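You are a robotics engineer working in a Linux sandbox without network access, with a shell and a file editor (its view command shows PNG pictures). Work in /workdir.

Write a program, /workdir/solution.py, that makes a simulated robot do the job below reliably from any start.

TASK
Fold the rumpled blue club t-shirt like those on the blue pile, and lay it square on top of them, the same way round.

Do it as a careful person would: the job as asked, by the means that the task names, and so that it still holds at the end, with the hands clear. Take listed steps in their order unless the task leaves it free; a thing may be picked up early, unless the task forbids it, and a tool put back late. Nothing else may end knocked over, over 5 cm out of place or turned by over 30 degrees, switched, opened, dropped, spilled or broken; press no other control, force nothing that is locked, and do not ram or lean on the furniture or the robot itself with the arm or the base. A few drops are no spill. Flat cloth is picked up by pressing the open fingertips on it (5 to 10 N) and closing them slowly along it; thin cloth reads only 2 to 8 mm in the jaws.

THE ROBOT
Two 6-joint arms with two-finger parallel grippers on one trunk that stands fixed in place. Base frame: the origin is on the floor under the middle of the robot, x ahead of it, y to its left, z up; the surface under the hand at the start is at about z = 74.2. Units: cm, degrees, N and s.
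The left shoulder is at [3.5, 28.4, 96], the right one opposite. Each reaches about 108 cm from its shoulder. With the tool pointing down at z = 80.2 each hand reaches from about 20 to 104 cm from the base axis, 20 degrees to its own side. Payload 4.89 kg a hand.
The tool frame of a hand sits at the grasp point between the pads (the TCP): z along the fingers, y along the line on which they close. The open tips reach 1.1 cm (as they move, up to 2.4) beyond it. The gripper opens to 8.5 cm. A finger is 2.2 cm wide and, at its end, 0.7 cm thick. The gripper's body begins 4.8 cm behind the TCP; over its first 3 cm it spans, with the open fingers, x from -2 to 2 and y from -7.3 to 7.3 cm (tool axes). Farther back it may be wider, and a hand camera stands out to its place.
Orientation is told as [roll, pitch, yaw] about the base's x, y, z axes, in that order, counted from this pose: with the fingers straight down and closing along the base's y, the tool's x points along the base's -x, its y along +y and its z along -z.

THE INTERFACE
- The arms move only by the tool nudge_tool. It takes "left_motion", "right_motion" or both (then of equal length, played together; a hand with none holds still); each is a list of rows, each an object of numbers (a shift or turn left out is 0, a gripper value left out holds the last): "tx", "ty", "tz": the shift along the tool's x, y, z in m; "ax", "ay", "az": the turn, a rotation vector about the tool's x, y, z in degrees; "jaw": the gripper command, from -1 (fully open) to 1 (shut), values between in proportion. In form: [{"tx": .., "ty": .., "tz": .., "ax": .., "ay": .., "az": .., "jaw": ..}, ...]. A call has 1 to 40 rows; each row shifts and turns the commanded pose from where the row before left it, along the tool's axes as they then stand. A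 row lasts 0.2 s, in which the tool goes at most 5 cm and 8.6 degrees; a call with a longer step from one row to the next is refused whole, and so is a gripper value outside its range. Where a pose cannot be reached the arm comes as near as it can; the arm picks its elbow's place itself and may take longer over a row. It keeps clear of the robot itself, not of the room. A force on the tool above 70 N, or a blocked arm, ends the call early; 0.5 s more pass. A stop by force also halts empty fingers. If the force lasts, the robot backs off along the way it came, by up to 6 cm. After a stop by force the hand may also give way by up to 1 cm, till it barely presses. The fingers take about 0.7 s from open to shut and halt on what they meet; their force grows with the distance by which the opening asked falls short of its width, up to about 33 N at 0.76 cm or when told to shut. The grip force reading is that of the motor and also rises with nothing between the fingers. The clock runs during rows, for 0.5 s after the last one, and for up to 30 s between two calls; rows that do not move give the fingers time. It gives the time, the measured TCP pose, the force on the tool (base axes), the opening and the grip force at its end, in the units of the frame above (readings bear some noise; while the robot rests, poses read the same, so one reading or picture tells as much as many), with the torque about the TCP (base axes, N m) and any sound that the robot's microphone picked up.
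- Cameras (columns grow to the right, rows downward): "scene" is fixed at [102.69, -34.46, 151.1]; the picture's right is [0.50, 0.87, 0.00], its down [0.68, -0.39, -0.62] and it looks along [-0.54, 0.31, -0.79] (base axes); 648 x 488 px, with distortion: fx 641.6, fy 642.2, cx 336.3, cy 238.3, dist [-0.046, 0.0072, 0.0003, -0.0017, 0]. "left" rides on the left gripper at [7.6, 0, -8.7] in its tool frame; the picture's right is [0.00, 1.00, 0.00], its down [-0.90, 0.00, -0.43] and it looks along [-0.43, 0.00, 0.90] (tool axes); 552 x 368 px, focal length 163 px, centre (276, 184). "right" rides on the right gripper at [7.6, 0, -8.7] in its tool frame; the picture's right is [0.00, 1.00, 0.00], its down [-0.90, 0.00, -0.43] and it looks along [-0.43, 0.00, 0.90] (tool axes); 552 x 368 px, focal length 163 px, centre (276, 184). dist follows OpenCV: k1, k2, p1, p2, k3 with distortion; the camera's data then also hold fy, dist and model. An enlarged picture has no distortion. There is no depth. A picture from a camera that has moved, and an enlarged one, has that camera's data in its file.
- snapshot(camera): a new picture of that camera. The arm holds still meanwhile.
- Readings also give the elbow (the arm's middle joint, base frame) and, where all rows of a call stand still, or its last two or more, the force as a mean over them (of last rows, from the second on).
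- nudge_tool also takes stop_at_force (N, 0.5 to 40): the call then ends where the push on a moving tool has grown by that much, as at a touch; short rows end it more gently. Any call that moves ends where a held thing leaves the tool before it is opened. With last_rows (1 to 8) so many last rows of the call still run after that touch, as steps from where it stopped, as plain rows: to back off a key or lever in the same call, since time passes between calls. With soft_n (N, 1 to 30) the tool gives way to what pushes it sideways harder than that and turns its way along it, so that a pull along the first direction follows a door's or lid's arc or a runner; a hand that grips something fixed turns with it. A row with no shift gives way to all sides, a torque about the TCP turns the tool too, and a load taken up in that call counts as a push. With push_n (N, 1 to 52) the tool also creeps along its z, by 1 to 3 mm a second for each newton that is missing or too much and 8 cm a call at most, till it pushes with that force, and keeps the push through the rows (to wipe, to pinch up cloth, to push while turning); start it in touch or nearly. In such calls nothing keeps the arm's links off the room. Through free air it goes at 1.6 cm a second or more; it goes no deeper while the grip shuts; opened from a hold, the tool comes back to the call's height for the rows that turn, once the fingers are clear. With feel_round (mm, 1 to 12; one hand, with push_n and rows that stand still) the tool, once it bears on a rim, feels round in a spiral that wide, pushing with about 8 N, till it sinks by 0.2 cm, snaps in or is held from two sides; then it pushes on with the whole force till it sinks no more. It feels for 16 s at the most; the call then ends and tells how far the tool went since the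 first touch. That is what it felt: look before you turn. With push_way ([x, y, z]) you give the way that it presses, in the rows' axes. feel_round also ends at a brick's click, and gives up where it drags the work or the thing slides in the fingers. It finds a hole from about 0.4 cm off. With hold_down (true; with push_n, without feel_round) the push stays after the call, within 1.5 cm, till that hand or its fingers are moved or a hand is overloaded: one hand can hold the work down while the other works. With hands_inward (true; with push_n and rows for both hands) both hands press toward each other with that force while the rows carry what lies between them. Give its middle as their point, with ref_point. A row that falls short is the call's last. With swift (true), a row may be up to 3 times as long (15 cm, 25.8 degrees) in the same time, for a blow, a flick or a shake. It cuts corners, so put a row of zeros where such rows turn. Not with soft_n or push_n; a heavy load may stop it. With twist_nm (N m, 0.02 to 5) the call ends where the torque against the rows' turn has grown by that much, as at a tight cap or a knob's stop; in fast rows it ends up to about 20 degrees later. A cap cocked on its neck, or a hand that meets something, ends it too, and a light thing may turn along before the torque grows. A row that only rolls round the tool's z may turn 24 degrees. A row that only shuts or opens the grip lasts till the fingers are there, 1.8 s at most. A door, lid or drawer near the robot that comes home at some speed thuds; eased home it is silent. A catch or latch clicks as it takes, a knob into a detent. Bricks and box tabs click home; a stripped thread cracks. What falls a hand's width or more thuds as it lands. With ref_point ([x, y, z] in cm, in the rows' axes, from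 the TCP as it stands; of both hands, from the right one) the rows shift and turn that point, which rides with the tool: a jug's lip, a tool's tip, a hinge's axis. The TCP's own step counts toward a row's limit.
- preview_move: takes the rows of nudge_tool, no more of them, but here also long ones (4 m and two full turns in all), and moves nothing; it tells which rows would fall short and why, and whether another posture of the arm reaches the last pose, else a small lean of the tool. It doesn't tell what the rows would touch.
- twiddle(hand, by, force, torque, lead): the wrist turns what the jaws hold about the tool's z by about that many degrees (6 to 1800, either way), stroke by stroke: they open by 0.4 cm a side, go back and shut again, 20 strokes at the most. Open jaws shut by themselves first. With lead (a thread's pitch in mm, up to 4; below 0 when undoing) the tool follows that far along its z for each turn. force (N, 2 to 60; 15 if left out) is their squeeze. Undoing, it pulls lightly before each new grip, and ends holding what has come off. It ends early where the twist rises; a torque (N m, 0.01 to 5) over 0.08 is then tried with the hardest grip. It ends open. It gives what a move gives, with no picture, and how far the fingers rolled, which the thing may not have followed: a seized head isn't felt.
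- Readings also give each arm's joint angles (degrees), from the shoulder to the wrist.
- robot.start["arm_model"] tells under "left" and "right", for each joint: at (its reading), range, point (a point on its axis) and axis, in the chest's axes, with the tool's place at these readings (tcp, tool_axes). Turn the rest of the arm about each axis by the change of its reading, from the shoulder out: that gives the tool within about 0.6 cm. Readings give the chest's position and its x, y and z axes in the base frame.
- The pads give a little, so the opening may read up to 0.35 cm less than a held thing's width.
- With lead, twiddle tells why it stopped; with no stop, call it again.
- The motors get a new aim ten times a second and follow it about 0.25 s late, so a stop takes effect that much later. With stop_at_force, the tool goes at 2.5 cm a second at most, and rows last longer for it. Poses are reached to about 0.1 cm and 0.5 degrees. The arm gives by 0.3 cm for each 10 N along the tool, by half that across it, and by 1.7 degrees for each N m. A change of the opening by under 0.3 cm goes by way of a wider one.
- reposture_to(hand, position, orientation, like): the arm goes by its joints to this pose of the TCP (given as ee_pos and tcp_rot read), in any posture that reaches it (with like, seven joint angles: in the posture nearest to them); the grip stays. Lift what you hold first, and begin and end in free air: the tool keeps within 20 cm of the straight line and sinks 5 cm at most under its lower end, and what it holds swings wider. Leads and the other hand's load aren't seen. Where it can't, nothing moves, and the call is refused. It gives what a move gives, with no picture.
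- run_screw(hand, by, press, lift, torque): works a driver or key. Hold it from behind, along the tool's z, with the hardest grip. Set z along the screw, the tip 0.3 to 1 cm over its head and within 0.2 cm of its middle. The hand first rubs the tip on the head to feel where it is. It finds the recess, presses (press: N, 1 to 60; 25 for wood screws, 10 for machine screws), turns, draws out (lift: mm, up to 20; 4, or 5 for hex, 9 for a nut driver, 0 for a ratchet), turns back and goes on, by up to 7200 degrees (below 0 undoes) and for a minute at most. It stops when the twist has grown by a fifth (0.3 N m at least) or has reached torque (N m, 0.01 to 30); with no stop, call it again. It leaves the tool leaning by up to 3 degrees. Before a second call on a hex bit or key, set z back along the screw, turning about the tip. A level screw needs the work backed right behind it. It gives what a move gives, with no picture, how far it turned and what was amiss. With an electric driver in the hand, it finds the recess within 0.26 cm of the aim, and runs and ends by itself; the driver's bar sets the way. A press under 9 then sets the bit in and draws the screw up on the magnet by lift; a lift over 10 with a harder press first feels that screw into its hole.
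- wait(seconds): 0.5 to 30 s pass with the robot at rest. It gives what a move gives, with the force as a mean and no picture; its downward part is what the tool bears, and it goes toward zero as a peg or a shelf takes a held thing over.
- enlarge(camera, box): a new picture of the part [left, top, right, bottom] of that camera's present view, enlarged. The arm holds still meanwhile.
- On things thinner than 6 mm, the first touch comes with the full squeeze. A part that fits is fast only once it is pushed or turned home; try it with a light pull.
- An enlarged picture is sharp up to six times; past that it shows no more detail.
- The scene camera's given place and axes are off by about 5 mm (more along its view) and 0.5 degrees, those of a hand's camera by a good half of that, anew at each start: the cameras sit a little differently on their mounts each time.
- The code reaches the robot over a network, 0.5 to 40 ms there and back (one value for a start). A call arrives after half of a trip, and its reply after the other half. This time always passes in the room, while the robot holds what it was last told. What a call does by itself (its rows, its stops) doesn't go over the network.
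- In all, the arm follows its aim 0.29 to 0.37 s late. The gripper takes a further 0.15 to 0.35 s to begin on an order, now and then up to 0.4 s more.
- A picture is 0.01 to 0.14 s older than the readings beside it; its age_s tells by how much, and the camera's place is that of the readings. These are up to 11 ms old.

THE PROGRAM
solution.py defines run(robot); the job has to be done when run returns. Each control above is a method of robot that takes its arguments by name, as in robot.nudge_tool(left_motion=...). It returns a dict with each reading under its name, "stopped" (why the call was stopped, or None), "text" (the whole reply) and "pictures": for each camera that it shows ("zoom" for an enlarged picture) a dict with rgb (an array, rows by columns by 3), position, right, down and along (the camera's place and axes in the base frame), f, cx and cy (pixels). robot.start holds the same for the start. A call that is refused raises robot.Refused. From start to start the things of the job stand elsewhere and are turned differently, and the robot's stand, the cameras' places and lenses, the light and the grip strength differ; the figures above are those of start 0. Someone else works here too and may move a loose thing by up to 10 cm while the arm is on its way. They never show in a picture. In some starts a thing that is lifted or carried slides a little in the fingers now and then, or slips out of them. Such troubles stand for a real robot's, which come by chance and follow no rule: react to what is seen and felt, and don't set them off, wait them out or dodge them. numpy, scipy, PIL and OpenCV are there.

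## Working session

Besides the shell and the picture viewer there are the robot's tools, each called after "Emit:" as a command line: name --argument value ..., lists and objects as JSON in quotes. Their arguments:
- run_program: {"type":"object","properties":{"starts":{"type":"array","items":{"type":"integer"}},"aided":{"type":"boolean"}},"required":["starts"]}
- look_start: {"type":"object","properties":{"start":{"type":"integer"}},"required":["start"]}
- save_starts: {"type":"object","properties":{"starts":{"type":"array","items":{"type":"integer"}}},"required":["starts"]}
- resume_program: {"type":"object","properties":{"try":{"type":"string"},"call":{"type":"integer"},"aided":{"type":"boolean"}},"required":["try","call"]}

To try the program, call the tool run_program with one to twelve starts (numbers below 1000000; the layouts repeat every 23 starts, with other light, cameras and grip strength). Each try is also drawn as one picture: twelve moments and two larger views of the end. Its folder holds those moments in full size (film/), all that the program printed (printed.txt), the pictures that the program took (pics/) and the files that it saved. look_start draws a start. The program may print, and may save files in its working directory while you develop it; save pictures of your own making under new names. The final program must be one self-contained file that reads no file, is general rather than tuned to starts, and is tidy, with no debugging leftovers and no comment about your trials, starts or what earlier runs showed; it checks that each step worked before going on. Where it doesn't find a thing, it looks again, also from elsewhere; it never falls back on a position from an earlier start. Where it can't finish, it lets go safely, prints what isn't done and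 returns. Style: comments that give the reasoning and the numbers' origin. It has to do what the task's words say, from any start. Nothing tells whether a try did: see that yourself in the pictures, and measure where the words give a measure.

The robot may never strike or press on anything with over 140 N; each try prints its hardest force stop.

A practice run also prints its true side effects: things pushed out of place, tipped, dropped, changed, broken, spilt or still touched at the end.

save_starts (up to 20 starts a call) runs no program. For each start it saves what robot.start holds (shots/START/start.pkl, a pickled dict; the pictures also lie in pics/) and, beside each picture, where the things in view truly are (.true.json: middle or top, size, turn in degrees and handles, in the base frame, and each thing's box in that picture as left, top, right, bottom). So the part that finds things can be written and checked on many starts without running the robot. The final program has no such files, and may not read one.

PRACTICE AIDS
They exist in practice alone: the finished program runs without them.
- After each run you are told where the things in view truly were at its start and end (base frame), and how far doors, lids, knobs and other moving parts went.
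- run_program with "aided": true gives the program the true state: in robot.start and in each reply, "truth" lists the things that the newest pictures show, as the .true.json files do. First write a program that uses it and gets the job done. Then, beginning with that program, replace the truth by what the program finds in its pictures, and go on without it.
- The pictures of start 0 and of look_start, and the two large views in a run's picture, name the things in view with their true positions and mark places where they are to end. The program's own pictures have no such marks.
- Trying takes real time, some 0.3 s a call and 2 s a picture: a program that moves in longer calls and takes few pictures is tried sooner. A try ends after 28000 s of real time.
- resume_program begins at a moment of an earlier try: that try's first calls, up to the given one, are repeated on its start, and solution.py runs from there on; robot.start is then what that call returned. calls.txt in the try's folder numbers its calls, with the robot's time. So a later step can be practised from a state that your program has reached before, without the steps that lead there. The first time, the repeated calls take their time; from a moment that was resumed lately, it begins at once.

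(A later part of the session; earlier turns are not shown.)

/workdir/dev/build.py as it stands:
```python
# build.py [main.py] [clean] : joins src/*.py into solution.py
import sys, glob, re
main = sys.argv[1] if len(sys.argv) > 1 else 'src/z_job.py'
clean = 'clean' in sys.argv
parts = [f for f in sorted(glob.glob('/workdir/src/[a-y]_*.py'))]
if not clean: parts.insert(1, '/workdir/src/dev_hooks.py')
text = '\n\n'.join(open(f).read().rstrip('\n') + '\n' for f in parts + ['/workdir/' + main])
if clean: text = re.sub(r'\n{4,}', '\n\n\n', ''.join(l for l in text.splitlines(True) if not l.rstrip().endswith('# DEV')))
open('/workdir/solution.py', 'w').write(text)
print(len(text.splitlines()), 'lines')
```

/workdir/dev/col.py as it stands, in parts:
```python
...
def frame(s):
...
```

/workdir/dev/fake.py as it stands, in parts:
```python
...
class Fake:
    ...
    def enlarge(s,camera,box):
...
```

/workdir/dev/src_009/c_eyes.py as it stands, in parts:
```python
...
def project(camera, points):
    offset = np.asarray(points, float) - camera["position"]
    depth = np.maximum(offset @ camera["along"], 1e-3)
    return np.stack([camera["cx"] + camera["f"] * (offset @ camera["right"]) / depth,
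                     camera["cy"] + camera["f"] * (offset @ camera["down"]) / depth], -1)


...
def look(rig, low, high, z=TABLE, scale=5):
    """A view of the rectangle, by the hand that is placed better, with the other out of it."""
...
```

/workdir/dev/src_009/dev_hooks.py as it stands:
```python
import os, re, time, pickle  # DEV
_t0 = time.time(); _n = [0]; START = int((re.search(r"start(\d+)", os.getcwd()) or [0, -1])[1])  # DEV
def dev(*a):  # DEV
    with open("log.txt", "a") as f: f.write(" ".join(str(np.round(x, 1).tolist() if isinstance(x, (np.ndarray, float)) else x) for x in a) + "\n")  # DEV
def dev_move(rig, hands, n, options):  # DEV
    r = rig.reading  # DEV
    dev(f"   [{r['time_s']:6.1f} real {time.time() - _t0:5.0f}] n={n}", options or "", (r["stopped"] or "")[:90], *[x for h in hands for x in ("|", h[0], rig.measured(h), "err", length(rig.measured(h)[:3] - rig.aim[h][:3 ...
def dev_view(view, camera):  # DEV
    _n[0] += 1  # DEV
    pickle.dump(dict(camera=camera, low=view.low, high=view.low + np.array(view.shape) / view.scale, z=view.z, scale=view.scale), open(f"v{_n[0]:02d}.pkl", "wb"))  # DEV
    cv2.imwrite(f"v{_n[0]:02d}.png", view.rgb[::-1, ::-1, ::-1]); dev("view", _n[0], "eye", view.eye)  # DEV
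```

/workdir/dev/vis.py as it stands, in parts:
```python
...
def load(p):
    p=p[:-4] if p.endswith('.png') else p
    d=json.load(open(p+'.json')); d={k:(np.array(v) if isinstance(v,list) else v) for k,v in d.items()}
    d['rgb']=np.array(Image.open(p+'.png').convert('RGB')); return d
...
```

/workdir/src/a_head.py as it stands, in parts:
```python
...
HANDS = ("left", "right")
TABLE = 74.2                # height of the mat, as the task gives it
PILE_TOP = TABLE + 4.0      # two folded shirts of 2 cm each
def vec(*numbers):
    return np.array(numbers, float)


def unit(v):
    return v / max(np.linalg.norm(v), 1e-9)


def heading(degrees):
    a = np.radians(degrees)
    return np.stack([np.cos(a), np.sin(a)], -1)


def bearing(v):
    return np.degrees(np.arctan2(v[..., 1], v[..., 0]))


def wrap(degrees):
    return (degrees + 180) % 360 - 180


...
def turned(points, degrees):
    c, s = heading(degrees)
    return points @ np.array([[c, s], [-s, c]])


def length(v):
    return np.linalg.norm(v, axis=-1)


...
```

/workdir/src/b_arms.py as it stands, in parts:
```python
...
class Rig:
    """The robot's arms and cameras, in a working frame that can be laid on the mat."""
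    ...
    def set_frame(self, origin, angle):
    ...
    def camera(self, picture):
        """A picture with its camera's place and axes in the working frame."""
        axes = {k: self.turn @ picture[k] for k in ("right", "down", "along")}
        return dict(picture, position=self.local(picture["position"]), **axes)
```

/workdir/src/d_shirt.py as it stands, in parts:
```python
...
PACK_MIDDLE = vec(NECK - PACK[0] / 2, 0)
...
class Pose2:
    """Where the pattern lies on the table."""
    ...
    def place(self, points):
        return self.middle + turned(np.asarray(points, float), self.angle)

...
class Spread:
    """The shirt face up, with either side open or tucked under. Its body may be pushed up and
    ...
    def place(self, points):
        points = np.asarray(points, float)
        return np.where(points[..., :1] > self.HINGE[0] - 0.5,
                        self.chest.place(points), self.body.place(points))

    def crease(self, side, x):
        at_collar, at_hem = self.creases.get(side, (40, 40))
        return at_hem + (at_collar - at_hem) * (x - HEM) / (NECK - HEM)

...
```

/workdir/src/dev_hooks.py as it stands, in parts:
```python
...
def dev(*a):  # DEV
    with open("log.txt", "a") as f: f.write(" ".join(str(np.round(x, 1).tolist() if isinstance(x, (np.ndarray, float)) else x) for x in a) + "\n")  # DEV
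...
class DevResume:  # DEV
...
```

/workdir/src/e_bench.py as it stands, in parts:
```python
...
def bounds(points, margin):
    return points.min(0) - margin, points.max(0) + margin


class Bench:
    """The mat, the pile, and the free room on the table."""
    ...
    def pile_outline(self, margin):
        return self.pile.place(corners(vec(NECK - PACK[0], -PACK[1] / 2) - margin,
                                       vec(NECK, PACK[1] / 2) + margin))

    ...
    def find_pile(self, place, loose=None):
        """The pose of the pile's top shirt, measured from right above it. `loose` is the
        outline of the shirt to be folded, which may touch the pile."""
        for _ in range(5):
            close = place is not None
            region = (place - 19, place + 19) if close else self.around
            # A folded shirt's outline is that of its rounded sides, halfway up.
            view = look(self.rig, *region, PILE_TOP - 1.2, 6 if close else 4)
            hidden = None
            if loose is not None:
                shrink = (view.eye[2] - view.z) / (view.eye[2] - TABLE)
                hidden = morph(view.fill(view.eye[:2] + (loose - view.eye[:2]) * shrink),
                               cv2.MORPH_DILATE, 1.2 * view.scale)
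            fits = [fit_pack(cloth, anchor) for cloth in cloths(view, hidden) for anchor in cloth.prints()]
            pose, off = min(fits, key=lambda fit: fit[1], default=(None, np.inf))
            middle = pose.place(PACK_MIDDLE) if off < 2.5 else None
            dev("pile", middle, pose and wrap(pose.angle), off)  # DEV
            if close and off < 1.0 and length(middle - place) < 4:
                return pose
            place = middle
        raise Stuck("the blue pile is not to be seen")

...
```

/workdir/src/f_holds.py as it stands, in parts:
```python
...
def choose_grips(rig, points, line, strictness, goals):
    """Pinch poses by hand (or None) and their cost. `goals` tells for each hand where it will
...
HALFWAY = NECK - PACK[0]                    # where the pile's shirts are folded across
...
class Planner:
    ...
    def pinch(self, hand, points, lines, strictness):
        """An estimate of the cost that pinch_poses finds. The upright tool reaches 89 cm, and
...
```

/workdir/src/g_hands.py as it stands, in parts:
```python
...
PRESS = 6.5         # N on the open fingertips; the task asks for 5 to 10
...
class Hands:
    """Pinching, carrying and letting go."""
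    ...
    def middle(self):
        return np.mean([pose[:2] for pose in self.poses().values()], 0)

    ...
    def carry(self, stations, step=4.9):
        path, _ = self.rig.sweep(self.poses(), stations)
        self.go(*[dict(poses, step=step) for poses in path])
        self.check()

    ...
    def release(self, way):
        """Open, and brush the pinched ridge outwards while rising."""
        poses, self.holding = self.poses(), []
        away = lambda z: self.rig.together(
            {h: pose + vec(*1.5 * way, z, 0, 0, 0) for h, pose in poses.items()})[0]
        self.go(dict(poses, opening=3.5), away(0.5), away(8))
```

```bash
cd /workdir; cat src/f_holds.py; ls runs
```

```text
# ---------------------------------------------------------------- where to hold
# Costs are on one scale throughout: 1 is a slant of 20 degrees, 10 is hardly worth trying.

CARRY_REACH = 103.0         # from the first joint's axis, with the tool slanted outwards
LEAST_REACH = 34.0
STRICT, LOOSE = 5.0, 1.5    # cost of jaws that close along the hands' line, not across it


def askew_cost(degrees, strictness):
    return strictness * (np.abs((degrees + 90) % 180 - 90) / 90) ** 1.5


def pinch_poses(arm, point, line, strictness):
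    """Poses that pinch at the point, and their costs. The tool slants only across the jaws,
    so that both fingertips bear."""
    turn, lean = grid(np.arange(-180, 180, 15), np.arange(-40, 41, 5)).T
    yaw = bearing(line) + turn
    way, slant = heading(yaw), np.radians(lean)[:, None]
    # A slanted fingertip, 2.2 cm wide, touches with its trailing edge.
    place = point + way * 0.7 * np.tanh(4 * slant)
    height = arm.ground(point) + 1.1 * np.abs(np.sin(slant))
    poses = arm.unwound(np.c_[place, height, yaw, way * lean[:, None]])
    costs = askew_cost(turn, strictness) + (lean / 20) ** 2
    good = arm.fits(poses) & arm.fits(raised(poses, 2))
    return poses[good], costs[good]


def choose_grips(rig, points, line, strictness, goals):
    """Pinch poses by hand (or None) and their cost. `goals` tells for each hand where it will
    set the cloth down and how far it will have turned by then, which its wrist must allow."""
    options = {}
    for hand, point in points.items():
        arm = rig.arms[hand]
        poses, costs = pinch_poses(arm, point, line, strictness)
        end, turn = goals[hand]
        down = np.tile(arm.rough(end[None], TABLE + 6), (len(poses), 1))
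        roll = poses[:, 3] + turn - down[:, 3]
        down[:, 3] += roll
        if len(poses):
            costs = costs + (roll / 150) ** 4 + 4 * ~arm.fits(down) + 4 * (np.abs(roll) > 155)
        options[hand] = poses, costs
    return rig.best_pair(options)


# Points of the pattern to pinch, about 2 cm within its edges.
CUFF, CORNER = vec(9.8, 20.0), vec(-20.2, 13.7)
HALFWAY = NECK - PACK[0]                    # where the pile's shirts are folded across
INSET = CREASE - 1.9
# How deep the cloth hangs: from one corner, two opposite ones, a flank and a crease line.
CONE, DIAGONAL, FROM_FLANK, FROM_CREASE = 46.0, 31.0, 38.0, 32.0
ENDS_SPAN = 48.0
ARC = [(4, 6), (9, 11.5), (12.5, 13.5), (7, 9.5), (3.5, 4.5), (0.8, 1.2)]   # inwards, up


def flank_hold(side):
    return np.array([CUFF, CORNER]) * [1, side]


def crease_hold(side):
    return np.array([(17.6, CREASE), (HEM + 2, CREASE)]) * [1, side]


def end_hold(end):
    return np.array([(17.6 if end > 0 else HEM + 2, side * INSET) for side in (1, -1)])


def hanging(left, right):
    """For the shirt held at these two points of the pattern: a function that gives other
    points as (how far below the hands' line, how far towards the left hand), and the `sense`
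    of the lays that leave it face up."""
    middle, line = (left + right) / 2, unit(left - right)
    hang = lambda points: np.stack([np.abs((points - middle) @ across(line)),
                                    (points - middle) @ line], -1)
    return hang, np.sign(across(line) @ -middle)


class Lays:
    """Ways to trail a hanging cloth onto the table: where the hands' middle ends, in which
    direction they move, and what that costs. With `sense` 1 the left hand is on the left of
    that direction. Cloth is given as (how far behind the hands, how far towards the left one)."""

    def __init__(self, ends, ways, sense, costs):
        self.ends, self.ways, self.sense, self.costs = ends, ways, sense, costs
        self.lines = sense * across(ways)

    def place(self, points):
        points = np.atleast_2d(points)
        return (self.ends[..., None, :] - points[:, :1] * self.ways[..., None, :]
                + points[:, 1:] * self.lines[..., None, :])

    def some(self, which):
        return Lays(self.ends[which], self.ways[which], self.sense, self.costs[which])

    def charged(self, cost):
        """With a further cost, and without those that are then far dearer than the best."""
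        costs = self.costs + cost(self)
        return Lays(self.ends, self.ways, self.sense, costs).some(costs < costs.min() + 25)

    def best_by_direction(self):
        order = np.argsort(self.costs)
        return self.some(order[np.unique(bearing(self.ways[order]).round(), return_index=True)[1]])

    def before(self, back):
        """Where the hands' middle is this far from the end. Before the table's front edge the
        cloth hangs free, so they need go no farther."""
        return np.maximum(self.ends - back * self.ways, [-RIM - 2, -np.inf])

    def stations(self, depth, turn, span):
        """Forward as fast as down, so that the cloth neither piles up nor slides, and a few
        centimetres farther to pull it straight."""
        return [(self.before(back), TABLE + height, turn, span)
                for back, height in ((depth + 5, depth + 7), (depth + 4, depth + 2), (8, 6), (0, 1.2))]


class Planner:
    """Where to lay the shirt down so that both hands can do all the steps that follow. The
    shoulders are 84 cm apart and the mat lies off to one side, so such places are scarce."""

    def __init__(self, bench):
        self.bench, self.rig = bench, bench.rig
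        self.left = bearing(self.rig.turn[:, 1])

    def turn(self, start, end):
        """From one direction of the hands' line to another, without crossing the arms."""
        return wrap(bearing(end) - self.left) - wrap(bearing(start) - self.left)

    def turn_cost(self, start, end):
        turn = np.abs(self.turn(start, end))
        return turn / 90 + np.maximum(turn - 100, 0) / 5

    def reach(self, hand, points, z):
        """Mild when the arm is stretched, steep when the points are too far or too near."""
        arm = self.rig.arms[hand]
        far = arm.stretch(points, z)
        return ((np.maximum(far - 93, 0) / 10) ** 2 + np.maximum(far - CARRY_REACH, 0) ** 2
                + np.maximum(LEAST_REACH - arm.distance(points), 0) ** 2)

    def crowding(self, left, right, z):
        """For the arms' being close; slanting the tools apart wins about 5 cm."""
        poses = [self.rig.arms[h].rough(points, z) for h, points in zip(HANDS, (left, right))]
        crossed = np.abs(wrap(bearing(left - right) - self.left))
        return ((np.maximum(APART - self.rig.gap(*poses), 0) / 2) ** 2
                + (np.maximum(crossed - 90, 0) / 8) ** 2)

    def pinch(self, hand, points, lines, strictness):
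        """An estimate of the cost that pinch_poses finds. The upright tool reaches 89 cm, and
        each degree of outward slant adds 0.42 cm."""
        arm = self.rig.arms[hand]
        askew = np.arange(0, 91, 15)[:, None]
        off = np.abs(wrap(2 * (bearing(points - arm.root[:2]) - bearing(lines)))) / 2
        gain = 0.42 * np.cos(np.radians(np.maximum(off - askew, 0))) + 0.01
        lean = np.maximum(arm.distance(points) - 89, 0) / gain
        costs = askew_cost(askew, strictness) + (lean / 20) ** 2 + np.maximum(lean - 33, 0) ** 2 / 8
        return (costs.min(0) + np.maximum(LEAST_REACH - arm.distance(points), 0) ** 2
                + np.maximum(2 - points[:, 0], 0) ** 2)

    def pair(self, points, strictness):
        """For pinching each pair of points, the first with the left hand."""
        left, right = points[:, 0], points[:, 1]
        costs = sum(self.pinch(h, p, left - right, strictness) for h, p in zip(HANDS, (left, right)))
        likely = costs < 30
        if likely.any():
            costs[likely] += self.crowding(left[likely], right[likely], TABLE)
        return costs

    def spill(self, points):
        """For cloth outside the free room, or so near the pile that it may land on it. A little
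        may hang over the front edge."""
        overhang = np.maximum(-RIM - points[..., 0], 0)
        trespass = self.bench.trespass(np.maximum(points, [0, -np.inf]))
        close = np.clip(4 - self.bench.off_pile(points).min(-1), 0, 4)
        return (np.mean(4 * trespass ** 2 + 0.25 * overhang ** 2, -1) + trespass.max(-1) ** 2
                + 0.2 * close ** 2)

    def lays(self, hands, sense, outline, depth, later):
        """The best lay in each direction, for hands that hold the cloth at these places."""
        options = grid(np.arange(0, 56, 1.5), np.arange(-54, 20, 1.5), np.arange(0, 360, 10))
        lays = Lays(options[:, :2], heading(options[:, 2]), sense, np.zeros(len(options)))
        at = lambda lays, hand, back: lays.before(back) + hands[hand] * lays.lines
        for hand in hands:
            lays = lays.charged(lambda lays: (
                self.reach(hand, at(lays, hand, 0), TABLE) + self.bench.trespass(at(lays, hand, 0)) ** 2
                + 0.1 * self.reach(hand, at(lays, hand, depth), TABLE + depth)))
        lays = lays.charged(lambda lays: self.spill(lays.place(outline)))
        if len(hands) == 2:
            for back, weight in ((0, 1), (depth / 2, 0.5), (depth, 0.25)):
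                lays = lays.charged(lambda lays: weight * self.crowding(
                    at(lays, "left", back), at(lays, "right", back), TABLE + back))
        return lays.charged(later).best_by_direction()

    def then(self, points, strictness, lays):
        """For pinching these pairs of points and going on to the best of those lays."""
        lines = (points[:, 0] - points[:, 1])[:, None]
        return self.pair(points, strictness) + np.min(lays.costs + self.turn_cost(lines, lays.lines), 1)

    def halving(self, place, shift=0):
        """For lifting a strip by its middle and turning it to the pile; `place` tells where
        points of the pattern lie, and the strip is first drawn `shift` towards its collar."""
        points = place(np.array([(HALFWAY + shift, side * INSET) for side in (1, -1)]))
        cramped = np.maximum(5 - self.bench.off_pile(points), 0)
        return (self.pair(points, STRICT) + np.sum(cramped ** 2, 1)
                + self.turn_cost(points[:, 0] - points[:, 1], across(heading(self.bench.pile.angle))))

    def drawing(self, place):
        """For first drawing the strip lengthwise by one end, if need be over the pile, to bring
        its middle within reach: costs by (shift, order of the hands)."""
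        costs = {}
        for end, order in itertools.product((1, -1), repeat=2):
            hold = end_hold(end)[::order]
            first = 6 + self.pair(place(hold), LOOSE)
            for shift in end * np.arange(8, 21, 3) if first.min() < 30 else ():
                ends = place(hold + [shift, 0])
                stray = np.minimum(self.bench.trespass(ends), np.maximum(self.bench.off_pile(ends), 0))
                costs[shift, order] = (first + self.halving(place, shift) + np.sum(stray ** 2, 1)
                                       + sum(self.reach(h, ends[:, k], TABLE) for k, h in enumerate(HANDS)))
        return costs

    @functools.cache
    def crease_lays(self, side, order):
        """For the shirt held by a crease line: the other side is tucked next, and then the
        strip is halved. With `order` 1 the left hand has the collar's end."""
        held = crease_hold(side)[::order]
        hang, sense = hanging(*held)

        def later(lays):
            place = lambda points: lays.place(hang(points))
            other, top = place(crease_hold(-side)), place(crease_hold(-side) + [0, side * 12])
            costs = np.min([self.pair(other[:, ::k], STRICT) + 0.3 * sum(
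                self.reach(h, top[:, ::k][:, i], TABLE) for i, h in enumerate(HANDS)) for k in (1, -1)], 0)
            direct = self.halving(place)
            if (lays.costs + costs + direct).min() < 12:
                return costs + direct
            return costs + np.min([direct, *self.drawing(place).values()], 0)

        return self.pair_lays(held, sense, FROM_CREASE, later)

    @functools.cache
    def flank_lays(self, side, order, face_up):
        """For the shirt held by a flank. Face up, a crease line is taken next; else a flank."""
        held = flank_hold(side)[::order]
        hang, sense = hanging(*held)

        def later(lays):
            return np.min([
                self.then(lays.place(hang(crease_hold(s)[::k])), STRICT, self.crease_lays(s, k))
                if face_up else
                8 + self.then(lays.place(hang(flank_hold(s)[::k])), LOOSE, self.flank_lays(s, k, True))
                for s, k in itertools.product((1, -1), repeat=2)], 0)

        return self.pair_lays(held, sense if face_up else -sense, FROM_FLANK, later)

    def pair_lays(self, held, sense, depth, later):
        span = length(held[0] - held[1])
        return self.lays(dict(left=span / 2, right=-span / 2), sense,
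                         hanging(*held)[0](PATTERN.edge[::5]), depth, later)

    @functools.cache
    def ends_lays(self, sense):
        """For the shirt held by two opposite corners. One of them and a corner that hangs
        down are taken next."""
        half = ENDS_SPAN / 2
        outline = np.array([(depth, side * (half + 1 - depth / 4))
                            for depth in range(0, 33, 8) for side in (-1, 1)])
        holds = [np.array([(1, half), (26, 5)]), np.array([(26, -5), (1, -half)])]

        def later(lays):
            costs = np.minimum([self.pair(lays.place(hold), LOOSE) for hold in holds], 15)
            return 0.5 * (costs.min(0) + costs.mean(0))

        return self.lays(dict(left=half, right=-half), sense, outline, DIAGONAL, later)

    @functools.cache
    def cone_lays(self, hand):
        """For the shirt held by one corner: a cone about 22 cm wide, whose ends are taken next."""
        cone = np.array([(depth, side * (2 + depth / 5)) for depth in range(0, 49, 8) for side in (-1, 1)])

        def later(lays):
            holds = [lays.place([(1, 0), (CONE - 1, side)]) for side in (-7, 7)]
            return np.min([sum(self.pair(hold[:, ::k], LOOSE) / 2 for hold in holds)
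                           + self.turn_cost(k * lays.ways, heading(self.left)) for k in (1, -1)], 0)

        return self.lays({hand: 0}, 1, cone, CONE, later)
002_start1
004_start0
005_start10
005_start11
005_start18
005_start7
006_start10
006_start16
006_start18
006_start30
006_start33
006_start39
006_start41
006_start53
006_start62
006_start64
006_start7
006_start76
007_start10
007_start11
007_start16
007_start18
007_start30
007_start33
007_start34
007_start39
007_start41
007_start53
007_start56
007_start7
008_start0
008_start1
008_start10
008_start13
008_start14
008_start19
008_start2
008_start3
008_start4
008_start5
008_start7
008_start9
009_start0
009_start1
009_start10
009_start11
009_start12
009_start14
009_start18
009_start19
009_start23
009_start3
009_start5
009_start7
010_start0
010_start13
011_start12
012_start0
012_start1
012_start10
012_start13
012_start14
012_start19
012_start2
012_start3
012_start4
012_start5
012_start7
012_start9
fake_start0
fake_start1
fake_start10
fake_start12
fake_start13
fake_start14
fake_start19
fake_start2
fake_start26
fake_start27
fake_start29
fake_start32
fake_start33
fake_start4
fake_start45
fake_start5
fake_start51
fake_start57
fake_start7
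fake_start80
fake_start83
fake_start9
```

View /workdir/start0/pics/000_scene.png

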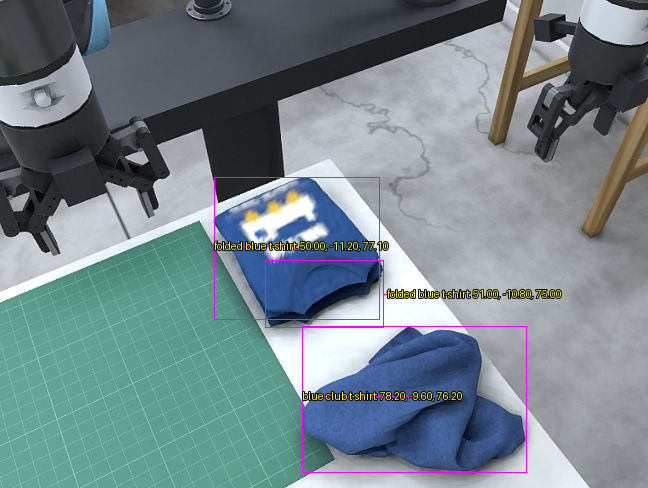

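```bash
cd /workdir; ls runs/012_start19 runs/012_start19/pics | head -80; cat dev/steps.sh; cat dev/last.py; cat dev/off.py; tail -30 runs/012_start19/calls.txt | cut -c1-160
```

```text
runs/012_start19:
calls.txt
film
film.png
log.txt
pics
printed.txt
s06.png
s07.png
s08.png
s09.png
s10.png
s11.png
solution.py
v01.pkl
v01.png
v02.pkl
v02.png
v03.pkl
v03.png
v04.pkl
v04.png
v05.pkl
v05.png
v06.pkl
v06.png
v07.pkl
v07.png
v08.pkl
v08.png
v09.pkl
v09.png
v10.pkl
v10.png
v11.pkl
v11.png
v12.pkl
v12.png
v13.pkl
v13.png

runs/012_start19/pics:
000_left.json
000_left.png
000_right.json
000_right.png
000_scene.json
000_scene.png
002_zoom.json
002_zoom.png
005_zoom.json
005_zoom.png
007_zoom.json
007_zoom.png
010_zoom.json
010_zoom.png
012_zoom.json
012_zoom.png
015_zoom.json
015_zoom.png
026_zoom.json
026_zoom.png
041_zoom.json
041_zoom.png
057_zoom.json
057_zoom.png
072_zoom.json
072_zoom.png
083_zoom.json
083_zoom.png
085_zoom.json
085_zoom.png
093_scene.json
093_scene.png
095_scene.json
095_scene.png
098_zoom.json
098_zoom.png
#!/bin/bash
for d in $(ls -d runs/$1_start* | sort -V); do echo -n "${d#*start}: "; grep -E "^(STEP|MISHAP)" $d/log.txt | awk '{if($1=="STEP")printf "%s ",$2; else printf "[%s] ",substr($0,8,45)}'; cat $d/printed.txt | head -2 | cut -c1-80 | tr '\n' ' '; echo; done
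# last.py RUN N W starts : the last N state pictures (+ final view) per start, labelled with the fit and the next step
import sys, glob, re, numpy as np, cv2
run, N, W = sys.argv[1], int(sys.argv[2]), int(sys.argv[3])
rows=[]
for s in sys.argv[4:]:
    d=f'runs/{run}_start{s}'
    fs=sorted(glob.glob(d+'/s[0-9]*.png')); vs=sorted(glob.glob(d+'/v[0-9]*.png'))
    if vs and (not fs or vs[-1][-6:]>fs[-1][-6:]): fs.append(vs[-1])
    st={}; nx={}; n=0
    for l in open(d+'/log.txt'):
        w=l.split()
        if l.startswith('STATE'): n=int(w[1]); st[n]=' '.join(w[4:]).replace('[ ','[').replace('  ',' ')
        if l.startswith('STEP'): nx[n]=nx.get(n,'')+' '+w[1]
        if l.startswith('MISHAP'): nx[n]=nx.get(n,'')+'!'
    r=[]
    for f in fs[-N:]:
        im=cv2.imread(f); k=min(W/im.shape[1], W*0.85/im.shape[0]); im=cv2.resize(im,None,fx=k,fy=k,interpolation=cv2.INTER_AREA)
        im=np.pad(im,((0,int(W*.85)+2-im.shape[0]),(0,W+2-im.shape[1]),(0,0))); n=int(f[-6:-4])
        t=st.get(n,''); C=W//6
        for y,lab in ((12,f'{s}/{n}'+nx.get(n,'')),(im.shape[0]-16,t[:C]),(im.shape[0]-5,t[C:])):
            cv2.putText(im,lab,(2,y),0,0.35,(0,0,0),3);cv2.putText(im,lab,(2,y),0,0.35,(255,255,255),1)
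        r.append(im)
    while len(r)<N: r.append(r[0]*0)
    rows.append(np.hstack(r))
cv2.imwrite('dev/m.png',np.vstack(rows))
import sys, os, glob, pickle, re, json, numpy as np, cv2
sys.path.insert(0,'/workdir'); os.chdir('/workdir')
import solution as S
from PIL import Image
S.dev=lambda *a: None
def view(f, **k):
    d=pickle.load(open(f,'rb')); d.update(k); return S.View(d['camera'], d['low'], d['high'], d['z'], d['scale'])
def px(v,p): c=v.cells(np.atleast_2d(p)); return np.int32(np.round(np.c_[v.shape[1]-1-c[:,1], v.shape[0]-1-c[:,0]]))
def img(v): return np.ascontiguousarray(v.rgb[::-1,::-1])
def sheet(ims, cols, out='dev/m.png', W=None):
    if W: ims=[cv2.resize(a,(W,int(a.shape[0]*W/a.shape[1])),interpolation=cv2.INTER_AREA) for a in ims]
    H=max(a.shape[0] for a in ims); W=max(a.shape[1] for a in ims)
    ims=[np.pad(a,((0,H-a.shape[0]+2),(0,W-a.shape[1]+2),(0,0))) for a in ims]
    while len(ims)%cols: ims.append(ims[0]*0)
    Image.fromarray(np.vstack([np.hstack(ims[i:i+cols]) for i in range(0,len(ims),cols)])).save(out)
def label(im,t,row=0):
    cv2.putText(im,t,(3,13+14*row),0,0.42,(0,0,0),3);cv2.putText(im,t,(3,13+14*row),0,0.42,(255,255,255),1)
def draw_fold(im, v, f):
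    E=S.PATTERN.edge; top=(f.beyond(E)>0)==f.flap_on_top
    for q,t in zip(px(v,f.where(E)),top): cv2.circle(im,tuple(q),1,(255,255,0) if t else (255,60,60),-1)
    for p,c in (((S.NECK,0),(255,0,255)),((S.HEM,S.FLANK),(0,255,255)),((S.HEM,-S.FLANK),(0,255,255))): cv2.circle(im,tuple(px(v,f.where(np.array(p,float)))[0]),4,c,1)
46 119.0 s nudge_tool
47 123.3 s nudge_tool
48 125.5 s nudge_tool
49 126.4 s nudge_tool
50 130.6 s nudge_tool
51 132.7 s nudge_tool
52 137.0 s nudge_tool
53 137.0 s enlarge
54 141.2 s nudge_tool
55 142.7 s nudge_tool
56 149.2 s nudge_tool
57 151.0 s nudge_tool
58 155.2 s nudge_tool
59 157.3 s nudge_tool
60 160.9 s nudge_tool
61 160.9 s enlarge
62 163.4 s nudge_tool
63 163.4 s enlarge
64 168.2 s nudge_tool
65 169.7 s nudge_tool
66 172.8 s nudge_tool
67 173.9 s nudge_tool
68 177.8 s nudge_tool
69 177.8 s snapshot
70 181.2 s nudge_tool
71 181.2 s snapshot
72 183.3 s nudge_tool
73 188.0 s nudge_tool
74 188.1 s enlarge
75 191.3 s nudge_tool
```

```bash
cd /workdir; bash dev/steps.sh 012; python3 dev/last.py 012 3 330 7 10 3 19
```

```text
0: corner ends [nothing in the right hand] flank flank crease flank crease crease flank corner ends Not done: the shirt would not lie as it should 
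1: corner ends flank crease tuck Not done: the blue pile is not to be seen 
2: corner ends flank corner ends flank crease tuck Not done: the blue pile is not to be seen 
3: corner ends flank flank flank crease tuck stack 
4: corner ends flank corner ends corner ends corner ends flank crease Not done: the shirt would not lie as it should 
5: corner ends [nothing in the left hand] ends flank crease crease crease flank flank corner ends Not done: the shirt would not lie as it should 
7: corner ends corner ends [stopped in row 2 (right hand): the held thing] ends flank crease tuck stack 
9: corner ends flank flank crease crease crease flank flank corner ends Not done: the shirt would not lie as it should 
10: corner ends flank flank crease tuck stack 
13: corner ends flank flank crease crease crease tuck corner ends flank Not done: the shirt would not lie as it should 
14: corner ends flank flank flank corner ends flank flank flank crease Not done: the shirt would not lie as it should 
19: corner ends flank crease tuck stack 
```

View /workdir/dev/m.png

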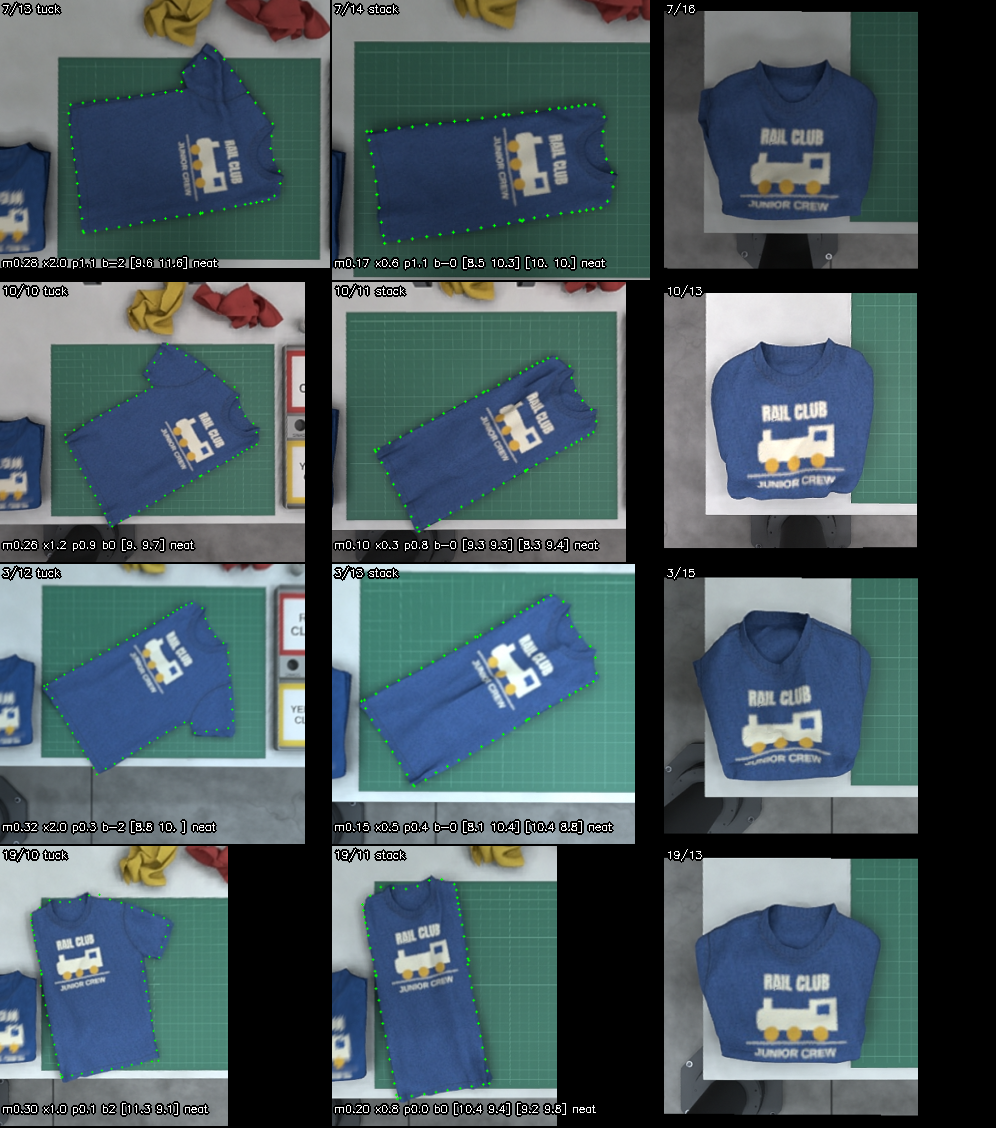

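```bash
cd /workdir; sed -i 's/PILE_TOP - 1.2, 6 if close/PILE_TOP - 1.8, 6 if close/' src/e_bench.py; python3 dev/build.py dev/x_stack.py; tail -25 solution.py | head -8
```

```text
1426 lines
            {h: pose + vec(*1.5 * way, z, 0, 0, 0) for h, pose in poses.items()})[0]
        self.go(dict(poses, opening=3.5), away(0.5), away(8))


def run(robot):
    import json, sys
    sys.path.insert(0, '/workdir/dev'); here = os.getcwd(); import col; os.chdir('/workdir'); O, Rm, h = col.frame(START % 23); os.chdir(here)
    X = json.load(open('/workdir/dev/x.json'))
```

Emit:
resume_program --try "012_start19" --call 63 --aided true

```text
start 19: the program ran to its end; ended at 187 s after 15 calls; force stops 0; side effects: none; picture: runs/013_start19/film.png
truly, at the start (base frame, cm): blue club t-shirt middle [72.8, 36.7, 76.2]; folded blue t-shirt middle [50.4, 13.2, 77.1], turned -44.0 degrees; folded blue t-shirt middle [50.8, 14.2, 75.0], turned -46.0 degrees
truly, at the end (base frame, cm): blue club t-shirt middle [51.9, 16.1, 79.2]; folded blue t-shirt middle [50.4, 13.2, 77.1], turned -44.0 degrees; folded blue t-shirt middle [50.8, 14.2, 75.0], turned -46.0 degrees
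truly, parts that move: door lever turns from 0 (shut) to 40 (open) degrees: -0 at the start, -0 to -0 on the way, -0 at the end
```

```bash
cd /workdir; cat runs/013_start19/log.txt | cut -c1-260; ls runs/013_start19 runs/013_start19/pics; cat dev/mont.py
```

```text
   [ 156.6 real   491] n=8    | l [28.0, -7.9, 117.8, -0.2, -2.1, -0.3] err 0.2 F [0.1, -0.8, 0.0] w3.5 g0.0 | r [-44.8, -30.1, 108.1, -45.2, -0.2, 0.1] err 0.1 F [-0.8, -0.1, -0.5] w3.55 g0.2
view 1 eye [20.8, -7.8, 129.1]
[16.8, 20.5, -9.8, 0.2, 0.3, 0.2, 6.8, 11.1, 12.1, 7.5] 0.2
   [ 159.1 real   493] n=8    | l [19.6, 10.2, 101.4, 0.3, -4.1, 0.4] err 0.1 F [-0.5, 0.9, -0.4] w3.5 g0.0 | r [-44.7, -30.1, 107.9, -44.9, 0.1, 0.0] err 0.1 F [-0.6, 0.6, -0.4] w3.55 g0.0
view 2 eye [12.9, 10.1, 112.9]
pile [13.1, 10.3] 1.4 0.2
{'left': array([ 18.77290479,  -5.55233853,  74.48470095, -72.99675305,
         4.38638847, -14.34432279]), 'right': array([ 21.55299774, -14.64377012,  74.48470095, 107.00324695,
        -4.38638847,  14.34432279])} 1.6 [[18.6, -5.0], [21.7, -15.2]] -15.6
   [ 164.0 real   496] n=20    | l [18.7, -5.5, 84.6, -73.1, 4.6, -14.3] err 0.2 F [-0.9, 0.4, 0.1] w2.61 g0.0 | r [21.7, -14.4, 84.5, 107.0, -4.3, 14.2] err 0.3 F [0.6, -0.3, -0.1] w2.63 g0.2
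   [ 165.5 real   499] n=4    | l [18.8, -5.6, 75.2, -73.0, 4.1, -14.5] err 0.2 F [0.6, 0.4, 0.4] w2.61 g0.1 | r [21.4, -14.8, 75.0, 107.0, -4.3, 14.2] err 0.3 F [0.6, 0.5, -0.5] w2.63 g0.0
   [ 172.0 real   535] n=5 {'push_n': 6.5}   | l [18.9, -5.8, 74.8, -73.0, 4.9, -14.4] err 0.4 F [1.3, -0.6, 7.7] w0.26 g3.2 | r [21.6, -14.4, 74.6, 106.9, -4.2, 14.3] err 0.5 F [0.4, -2.3, 7.9] w0.19 g5.6
   [ 173.1 real   540] n=2    | l [18.7, -5.5, 76.2, -72.9, 4.1, -14.3] err 0.3 F [0.2, 0.4, -0.4] w0.26 g3.3 | r [21.5, -14.7, 76.0, 106.9, -4.4, 14.4] err 0.5 F [0.6, -0.0, 0.5] w0.19 g5.5
   [ 177.0 real   557] n=16    | l [26.6, 16.0, 103.2, -88.4, 0.0, -15.1] err 0.1 F [-0.3, -0.4, -0.7] w0.26 g3.1 | r [26.8, 5.3, 103.4, 91.6, 4.4, 9.1] err 0.2 F [-0.4, 0.8, -0.9] w0.19 g5.7
   [ 180.4 real   581] n=13    | l [2.7, 15.6, 79.8, -88.4, 0.1, -14.9] err 0.3 F [0.7, -0.1, -0.4] w0.26 g3.8 | r [2.9, 4.8, 79.7, 91.6, 4.6, 9.0] err 0.2 F [0.5, 0.1, -0.3] w0.19 g5.4
   [ 182.5 real   591] n=4    | l [1.0, 15.7, 87.8, -88.4, 0.1, -15.0] err 0.2 F [-0.5, 1.1, -0.7] w3.49 g0.0 | r [1.4, 4.7, 87.6, 91.6, 4.6, 9.0] err 0.2 F [-1.1, 0.4, 0.7] w3.51 g0.0
   [ 187.2 real   593] n=20    | l [20.0, 10.1, 104.4, -0.1, -4.1, 0.3] err 0.3 F [0.2, -0.2, 0.1] w3.49 g0.0 | r [-44.7, -30.3, 108.1, -44.9, 0.0, -0.1] err 0.3 F [-1.1, 0.3, -0.4] w3.51 g0.1
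view 3 eye [13.3, 10.0, 116.0]
runs/013_start19:
calls.txt
film
film.png
log.txt
pics
printed.txt
solution.py
v01.pkl
v01.png
v02.pkl
v02.png
v03.pkl
v03.png

runs/013_start19/pics:
085_zoom.json
085_zoom.png
088_zoom.json
088_zoom.png
090_zoom.json
090_zoom.png
098_scene.json
098_scene.png
100_scene.json
100_scene.png
103_zoom.json
103_zoom.png
import sys, numpy as np, cv2
from PIL import Image
out=sys.argv[1]; cols=int(sys.argv[2]); W=int(sys.argv[3]); fs=sys.argv[4:]
ims=[]
for f in fs:
    im=np.array(Image.open(f).convert('RGB'))
    im=cv2.resize(im,(W,int(im.shape[0]*W/im.shape[1])),interpolation=cv2.INTER_AREA if W<im.shape[1] else cv2.INTER_CUBIC)
    p=f.split('/')
    lab=(p[1] if p[0]=='runs' else '')+' '+p[-1][:-4]
    cv2.putText(im,lab,(4,14),0,0.45,(0,0,0),3);cv2.putText(im,lab,(4,14),0,0.45,(255,255,0),1)
    ims.append(im)
rows=[]
for i in range(0,len(ims),cols):
    r=ims[i:i+cols]; H=max(a.shape[0] for a in r)
    r=np.hstack([np.pad(a,((0,H-a.shape[0]),(0,0),(0,0))) for a in r])
    rows.append(np.pad(r,((0,0),(0,W*cols-r.shape[1]),(0,0))))
Image.fromarray(np.vstack(rows)).save(out)
```

```bash
cd /workdir; d=runs/013_start19; python3 dev/mont.py dev/m.png 3 420 $d/v01.png $d/v02.png $d/v03.png $d/pics/098_scene.png $d/pics/100_scene.png $d/film/$(ls $d/film | tail -1)
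```

```text
(no output)
```

View /workdir/dev/m.png

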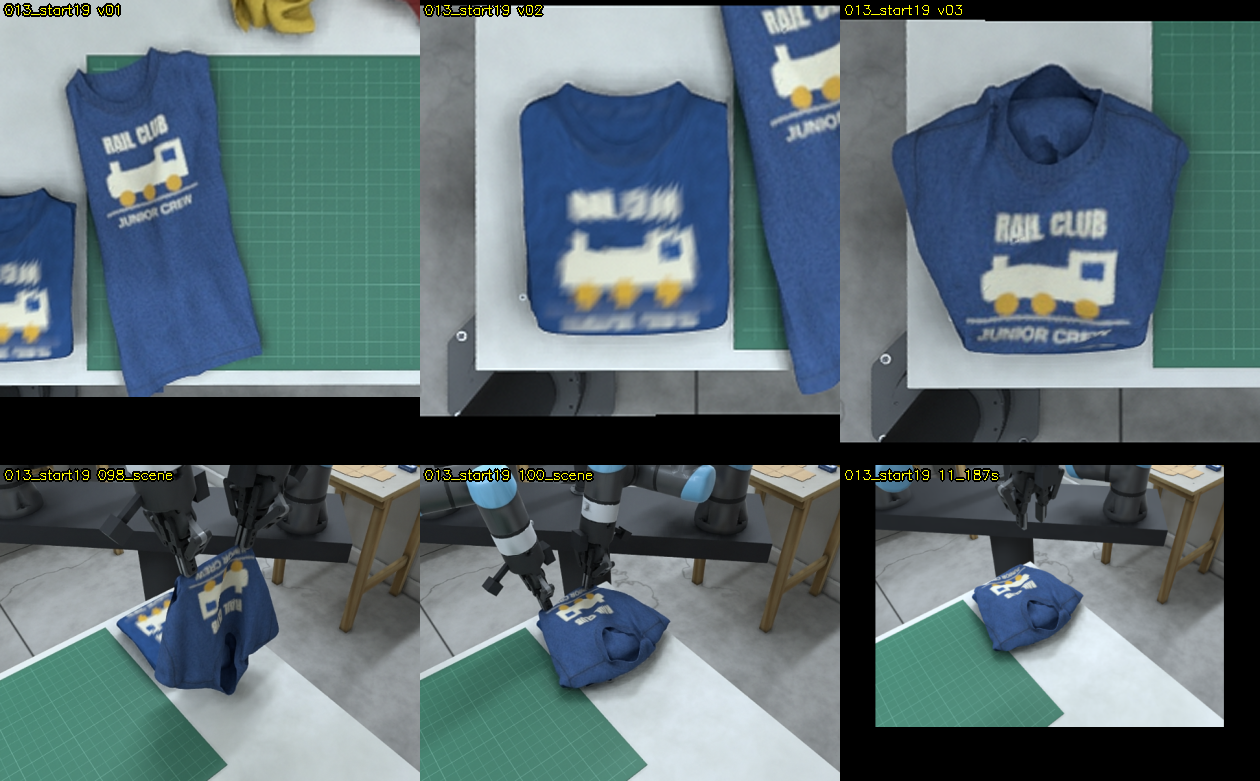

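```bash
cd /workdir; for d in runs/012_start*; do awk -v d=${d#*start} '/^STEP/{s=$2} /push_n/{printf "%s %s:",d,s; for(i=1;i<=NF;i++) if($i ~ /^w[0-9]/) printf " %s",$i; print ""}' $d/log.txt; done | sort -k2,2 -s | awk '{k=$2; a[k]=a[k]" "$1"("$3","$4")"} END{for(k in a) print k,a[k]}' | sed 's/w//g'
```

```text
flank:  0(0.37,0.35) 0(0.46,0.33) 0(0.14,0.34) 0(0.39,0.39) 1(0.3,0.44) 10(0.41,0.33) 10(0.36,0.49) 13(0.41,0.29) 13(0.39,0.36) 13(0.24,0.32) 14(0.31,0.24) 14(0.35,0.4) 14(0.38,0.38) 14(0.22,0.26) 14(0.33,0.38) 14(0.42,0.38) 19(0.33,0.36) 2(0.4,0.36) 2(0.23,0.36) 3(0.48,0.27) 3(0.38,0.4) 3(0.39,0.39) 4(0.34,0.36) 4(0.25,0.43) 5(0.45,0.37) 5(0.23,0.17) 5(0.23,0.36) 7(0.36,0.39) 9(0.33,0.28) 9(0.28,0.33) 9(0.36,0.25) 9(0.22,0.39)
corner:  0(0.31,) 0(0.21,) 1(0.59,) 10(0.22,) 13(0.36,) 13(0.28,) 14(0.25,) 14(0.33,) 19(0.32,) 2(0.37,) 2(0.49,) 3(0.25,) 4(0.24,) 4(0.39,) 4(0.38,) 4(0.5,) 5(0.31,) 5(0.3,) 7(0.39,) 7(0.34,) 9(0.41,) 9(0.31,)
tuck:  1(0.2,0.22) 10(0.22,0.4) 13(0.3,0.21) 19(0.51,0.27) 2(0.21,0.53) 3(0.25,0.39) 7(0.2,0.34)
stack:  10(0.32,0.29) 19(0.26,0.37) 3(0.47,0.21) 7(0.19,0.42)
crease:  0(0.24,0.41) 0(0.27,0.37) 0(0.34,0.37) 1(0.46,0.32) 10(0.37,0.29) 13(0.23,0.42) 13(0.41,0.36) 13(0.4,0.34) 14(0.42,0.31) 19(0.39,0.34) 2(0.41,0.22) 3(0.4,0.36) 4(0.34,0.39) 5(0.26,0.39) 5(0.41,0.23) 5(0.28,0.34) 7(0.39,0.37) 9(0.41,0.4) 9(0.41,0.31) 9(0.4,0.44)
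ends:  0(0.35,0.23) 0(0.42,0.47) 1(0.4,0.38) 10(0.33,0.45) 13(0.43,0.32) 13(0.49,0.24) 14(0.28,0.27) 14(0.35,0.3) 19(0.23,0.33) 2(0.39,0.29) 2(0.41,0.44) 3(0.23,0.19) 4(0.33,0.47) 4(0.46,0.38) 4(0.3,0.72) 4(0.26,0.42) 5(0.15,0.25) 5(0.2,0.21) 5(0.39,0.27) 7(0.41,0.44) 7(0.38,0.01) 7(0.37,0.41) 9(0.5,0.52) 9(0.49,0.42)
```

```bash
cd /workdir; cat > dev/x_stack.py <<'E'
def setup(robot):
    import sys
    sys.path.insert(0, '/workdir/dev'); here = os.getcwd(); import col; os.chdir('/workdir'); O, Rm, h = col.frame(START % 23); os.chdir(here)
    rig = Rig(DevResume(robot)); hands = Hands(rig); rig.set_frame(O, bearing(Rm[:, 0]))
    bench = Bench.__new__(Bench); bench.rig = rig; bench.pile = Pose2(1.4, vec(13.1, 10.3) - turned(PACK_MIDDLE, 1.4)); bench.around = vec(-5, -70), vec(60, 32); bench.expected = vec(-4, -45), vec(50, 12)
    for a in rig.arms.values(): a.ground = bench.ground
    return rig, hands, bench


def shot(rig, centre, z, r=20):
    cam = rig.camera(rig.robot.start["pictures"]["scene"]) if "scene" in rig.robot.start["pictures"] else None
    cam = rig.camera(pickle.load(open(f"/workdir/shots/{START % 23}/start.pkl", "rb"))["pictures"]["scene"])
    c = project(cam, vec(*centre, z)); R = r * cam["f"] / length(vec(*centre, z) - cam["position"])
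    box = np.clip([c[0] - R, c[1] - R, c[0] + R, c[1] + R], 0, [648, 488, 648, 488])
    rig.robot.enlarge(camera="scene", box=[int(k) for k in box])


def run(robot):
    global PRESS
    import json
    X = json.load(open('/workdir/dev/x.json')); PRESS = X['press']
    rig, hands, bench = setup(robot); pile = bench.pile
    spread = Spread(vec(16.8, 20.5, -9.8, 0.2, 0.3, 0.2, 6.8, 11.1, 12.1, 7.5), (1, -1))
    x = HALFWAY; mid = (spread.crease(1, x) - spread.crease(-1, x)) / 2
    pts = spread.place([(x, mid + X['y']), (x, mid - X['y'])])
    turn = wrap(pile.angle - spread.angle); way = -heading(pile.angle); end = pile.place([x + 1, 0])
    goals = {h: (pile.place([x, s * X['y']]), turn) for h, s in zip(HANDS, (1, -1))}
    grips, cost = choose_grips(rig, dict(left=pts[0], right=pts[1]), unit(pts[0] - pts[1]), 20, goals)
    dev(grips, cost, pts, turn)
    hands.pinch(grips, X['open'])
    span = 2 * X['y'] + X['more']
    hands.carry([(hands.middle(), TABLE + 14, 0, span)], 3.5); shot(rig, hands.middle(), TABLE + 8)
    hands.carry([(hands.middle(), TABLE + 28, 0, span), (end - 24 * way, PILE_TOP + 25, turn, None)], 3.5); shot(rig, hands.middle(), PILE_TOP + 14)
    hands.carry([(end - b * way, PILE_TOP + z, 0, None) for b, z in X['path']], 3)
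    hands.release(way)
    look(rig, *bounds(bench.pile_outline(0), 9), PILE_TOP + 1.0, 8)
E
echo '{"y":5.3,"open":5.0,"press":9,"more":0,"path":[[23,21],[6,5.5],[0,1.5]]}' > dev/x.json; python3 dev/build.py dev/x_stack.py
cat > dev/xs.sh <<'E'
#!/bin/bash
d=$(ls -dt runs/0*_start* | head -1); echo $d; grep -E "push_n|span|Trace|Error" $d/log.txt $d/printed.txt | cut -c1-260 | sed 's/^[^:]*://'
n=$(ls $d/pics/*zoom.png | wc -l); fs=$(ls $d/pics/*zoom.png | tail -n ${1:-3} | head -n -1)
python3 dev/mont.py dev/m.png ${2:-3} ${3:-400} $fs $(ls $d/v*.png | tail -1)
E
```

```text
1441 lines
```

Emit:
resume_program --try "012_start19" --call 63 --aided true

```text
start 19: the program ran to its end; ended at 182 s after 12 calls; force stops 0; side effects: none; picture: runs/014_start19/film.png
truly, at the start (base frame, cm): blue club t-shirt middle [72.8, 36.7, 76.2]; folded blue t-shirt middle [50.4, 13.2, 77.1], turned -44.0 degrees; folded blue t-shirt middle [50.8, 14.2, 75.0], turned -46.0 degrees
truly, at the end (base frame, cm): blue club t-shirt middle [48.7, 12.2, 79.3]; folded blue t-shirt middle [50.4, 13.2, 77.1], turned -44.0 degrees; folded blue t-shirt middle [50.8, 14.2, 75.0], turned -46.0 degrees
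```

```bash
cd /workdir; bash dev/xs.sh
```

```text
runs/014_start19
   [ 166.4 real    50] n=5 {'push_n': 9}   | l [18.9, -5.8, 74.7, -73.2, 4.4, -14.6] err 0.5 F [1.1, -0.1, 10.7] w0.51 g15.3 | r [21.6, -14.4, 74.6, 106.8, -4.4, 14.1] err 0.6 F [-2.1, 0.1, 10.3] w0.36 g22.9
```

View /workdir/dev/m.png

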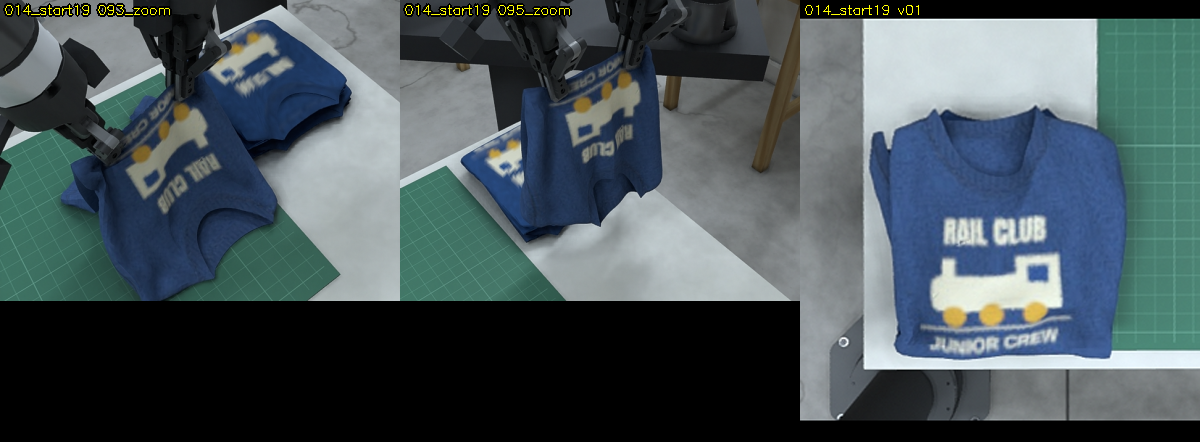

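```bash
cd /workdir; cat > dev/seq.py <<'E'
# seq.py RUN W name starts : for each step of that name, the raw view before and after, labelled
import sys, glob, re, numpy as np, cv2
run, W, name = sys.argv[1], int(sys.argv[2]), sys.argv[3]
def tile(d,n,lab,raw):
    im=cv2.imread(f'{d}/{"v" if raw else "s"}{n:02d}.png'); k=min(W/im.shape[1], W*0.85/im.shape[0]); im=cv2.resize(im,None,fx=k,fy=k,interpolation=cv2.INTER_AREA)
    im=np.pad(im,((0,int(W*.85)+2-im.shape[0]),(0,W+2-im.shape[1]),(0,0)))
    for y,t in ((12,lab[0]),(im.shape[0]-5,lab[1][:W//6])):
        cv2.putText(im,t,(2,y),0,0.35,(0,0,0),3);cv2.putText(im,t,(2,y),0,0.35,(255,255,255),1)
    return im
tiles=[]
for s in sys.argv[5:]:
    d=f'runs/{run}_start{s}'; st={}; n=0; pend=None
    for l in open(d+'/log.txt'):
        w=l.split()
        if l.startswith('STATE'):
            n=int(w[1]); t=' '.join(w[4:]).replace('[ ','[').replace('  ',' '); st[n]=t
            if pend and n!=pend[0]:
                tiles+=[tile(d,pend[0],(f'{s}/{pend[0]} before',st[pend[0]]),0), tile(d,n,(f'{s}/{n} after '+pend[1],t),1)]; pend=None
        if l.startswith('STEP') and w[1]==name: pend=(n,name)
C=int(sys.argv[4])
while len(tiles)%C: tiles.append(tiles[0]*0)
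cv2.imwrite('dev/m.png',np.vstack([np.hstack(tiles[i:i+C]) for i in range(0,len(tiles),C)]))
E
python3 dev/seq.py 012 310 crease 6 0 13 5 9 4 14
```

```text
(no output)
```

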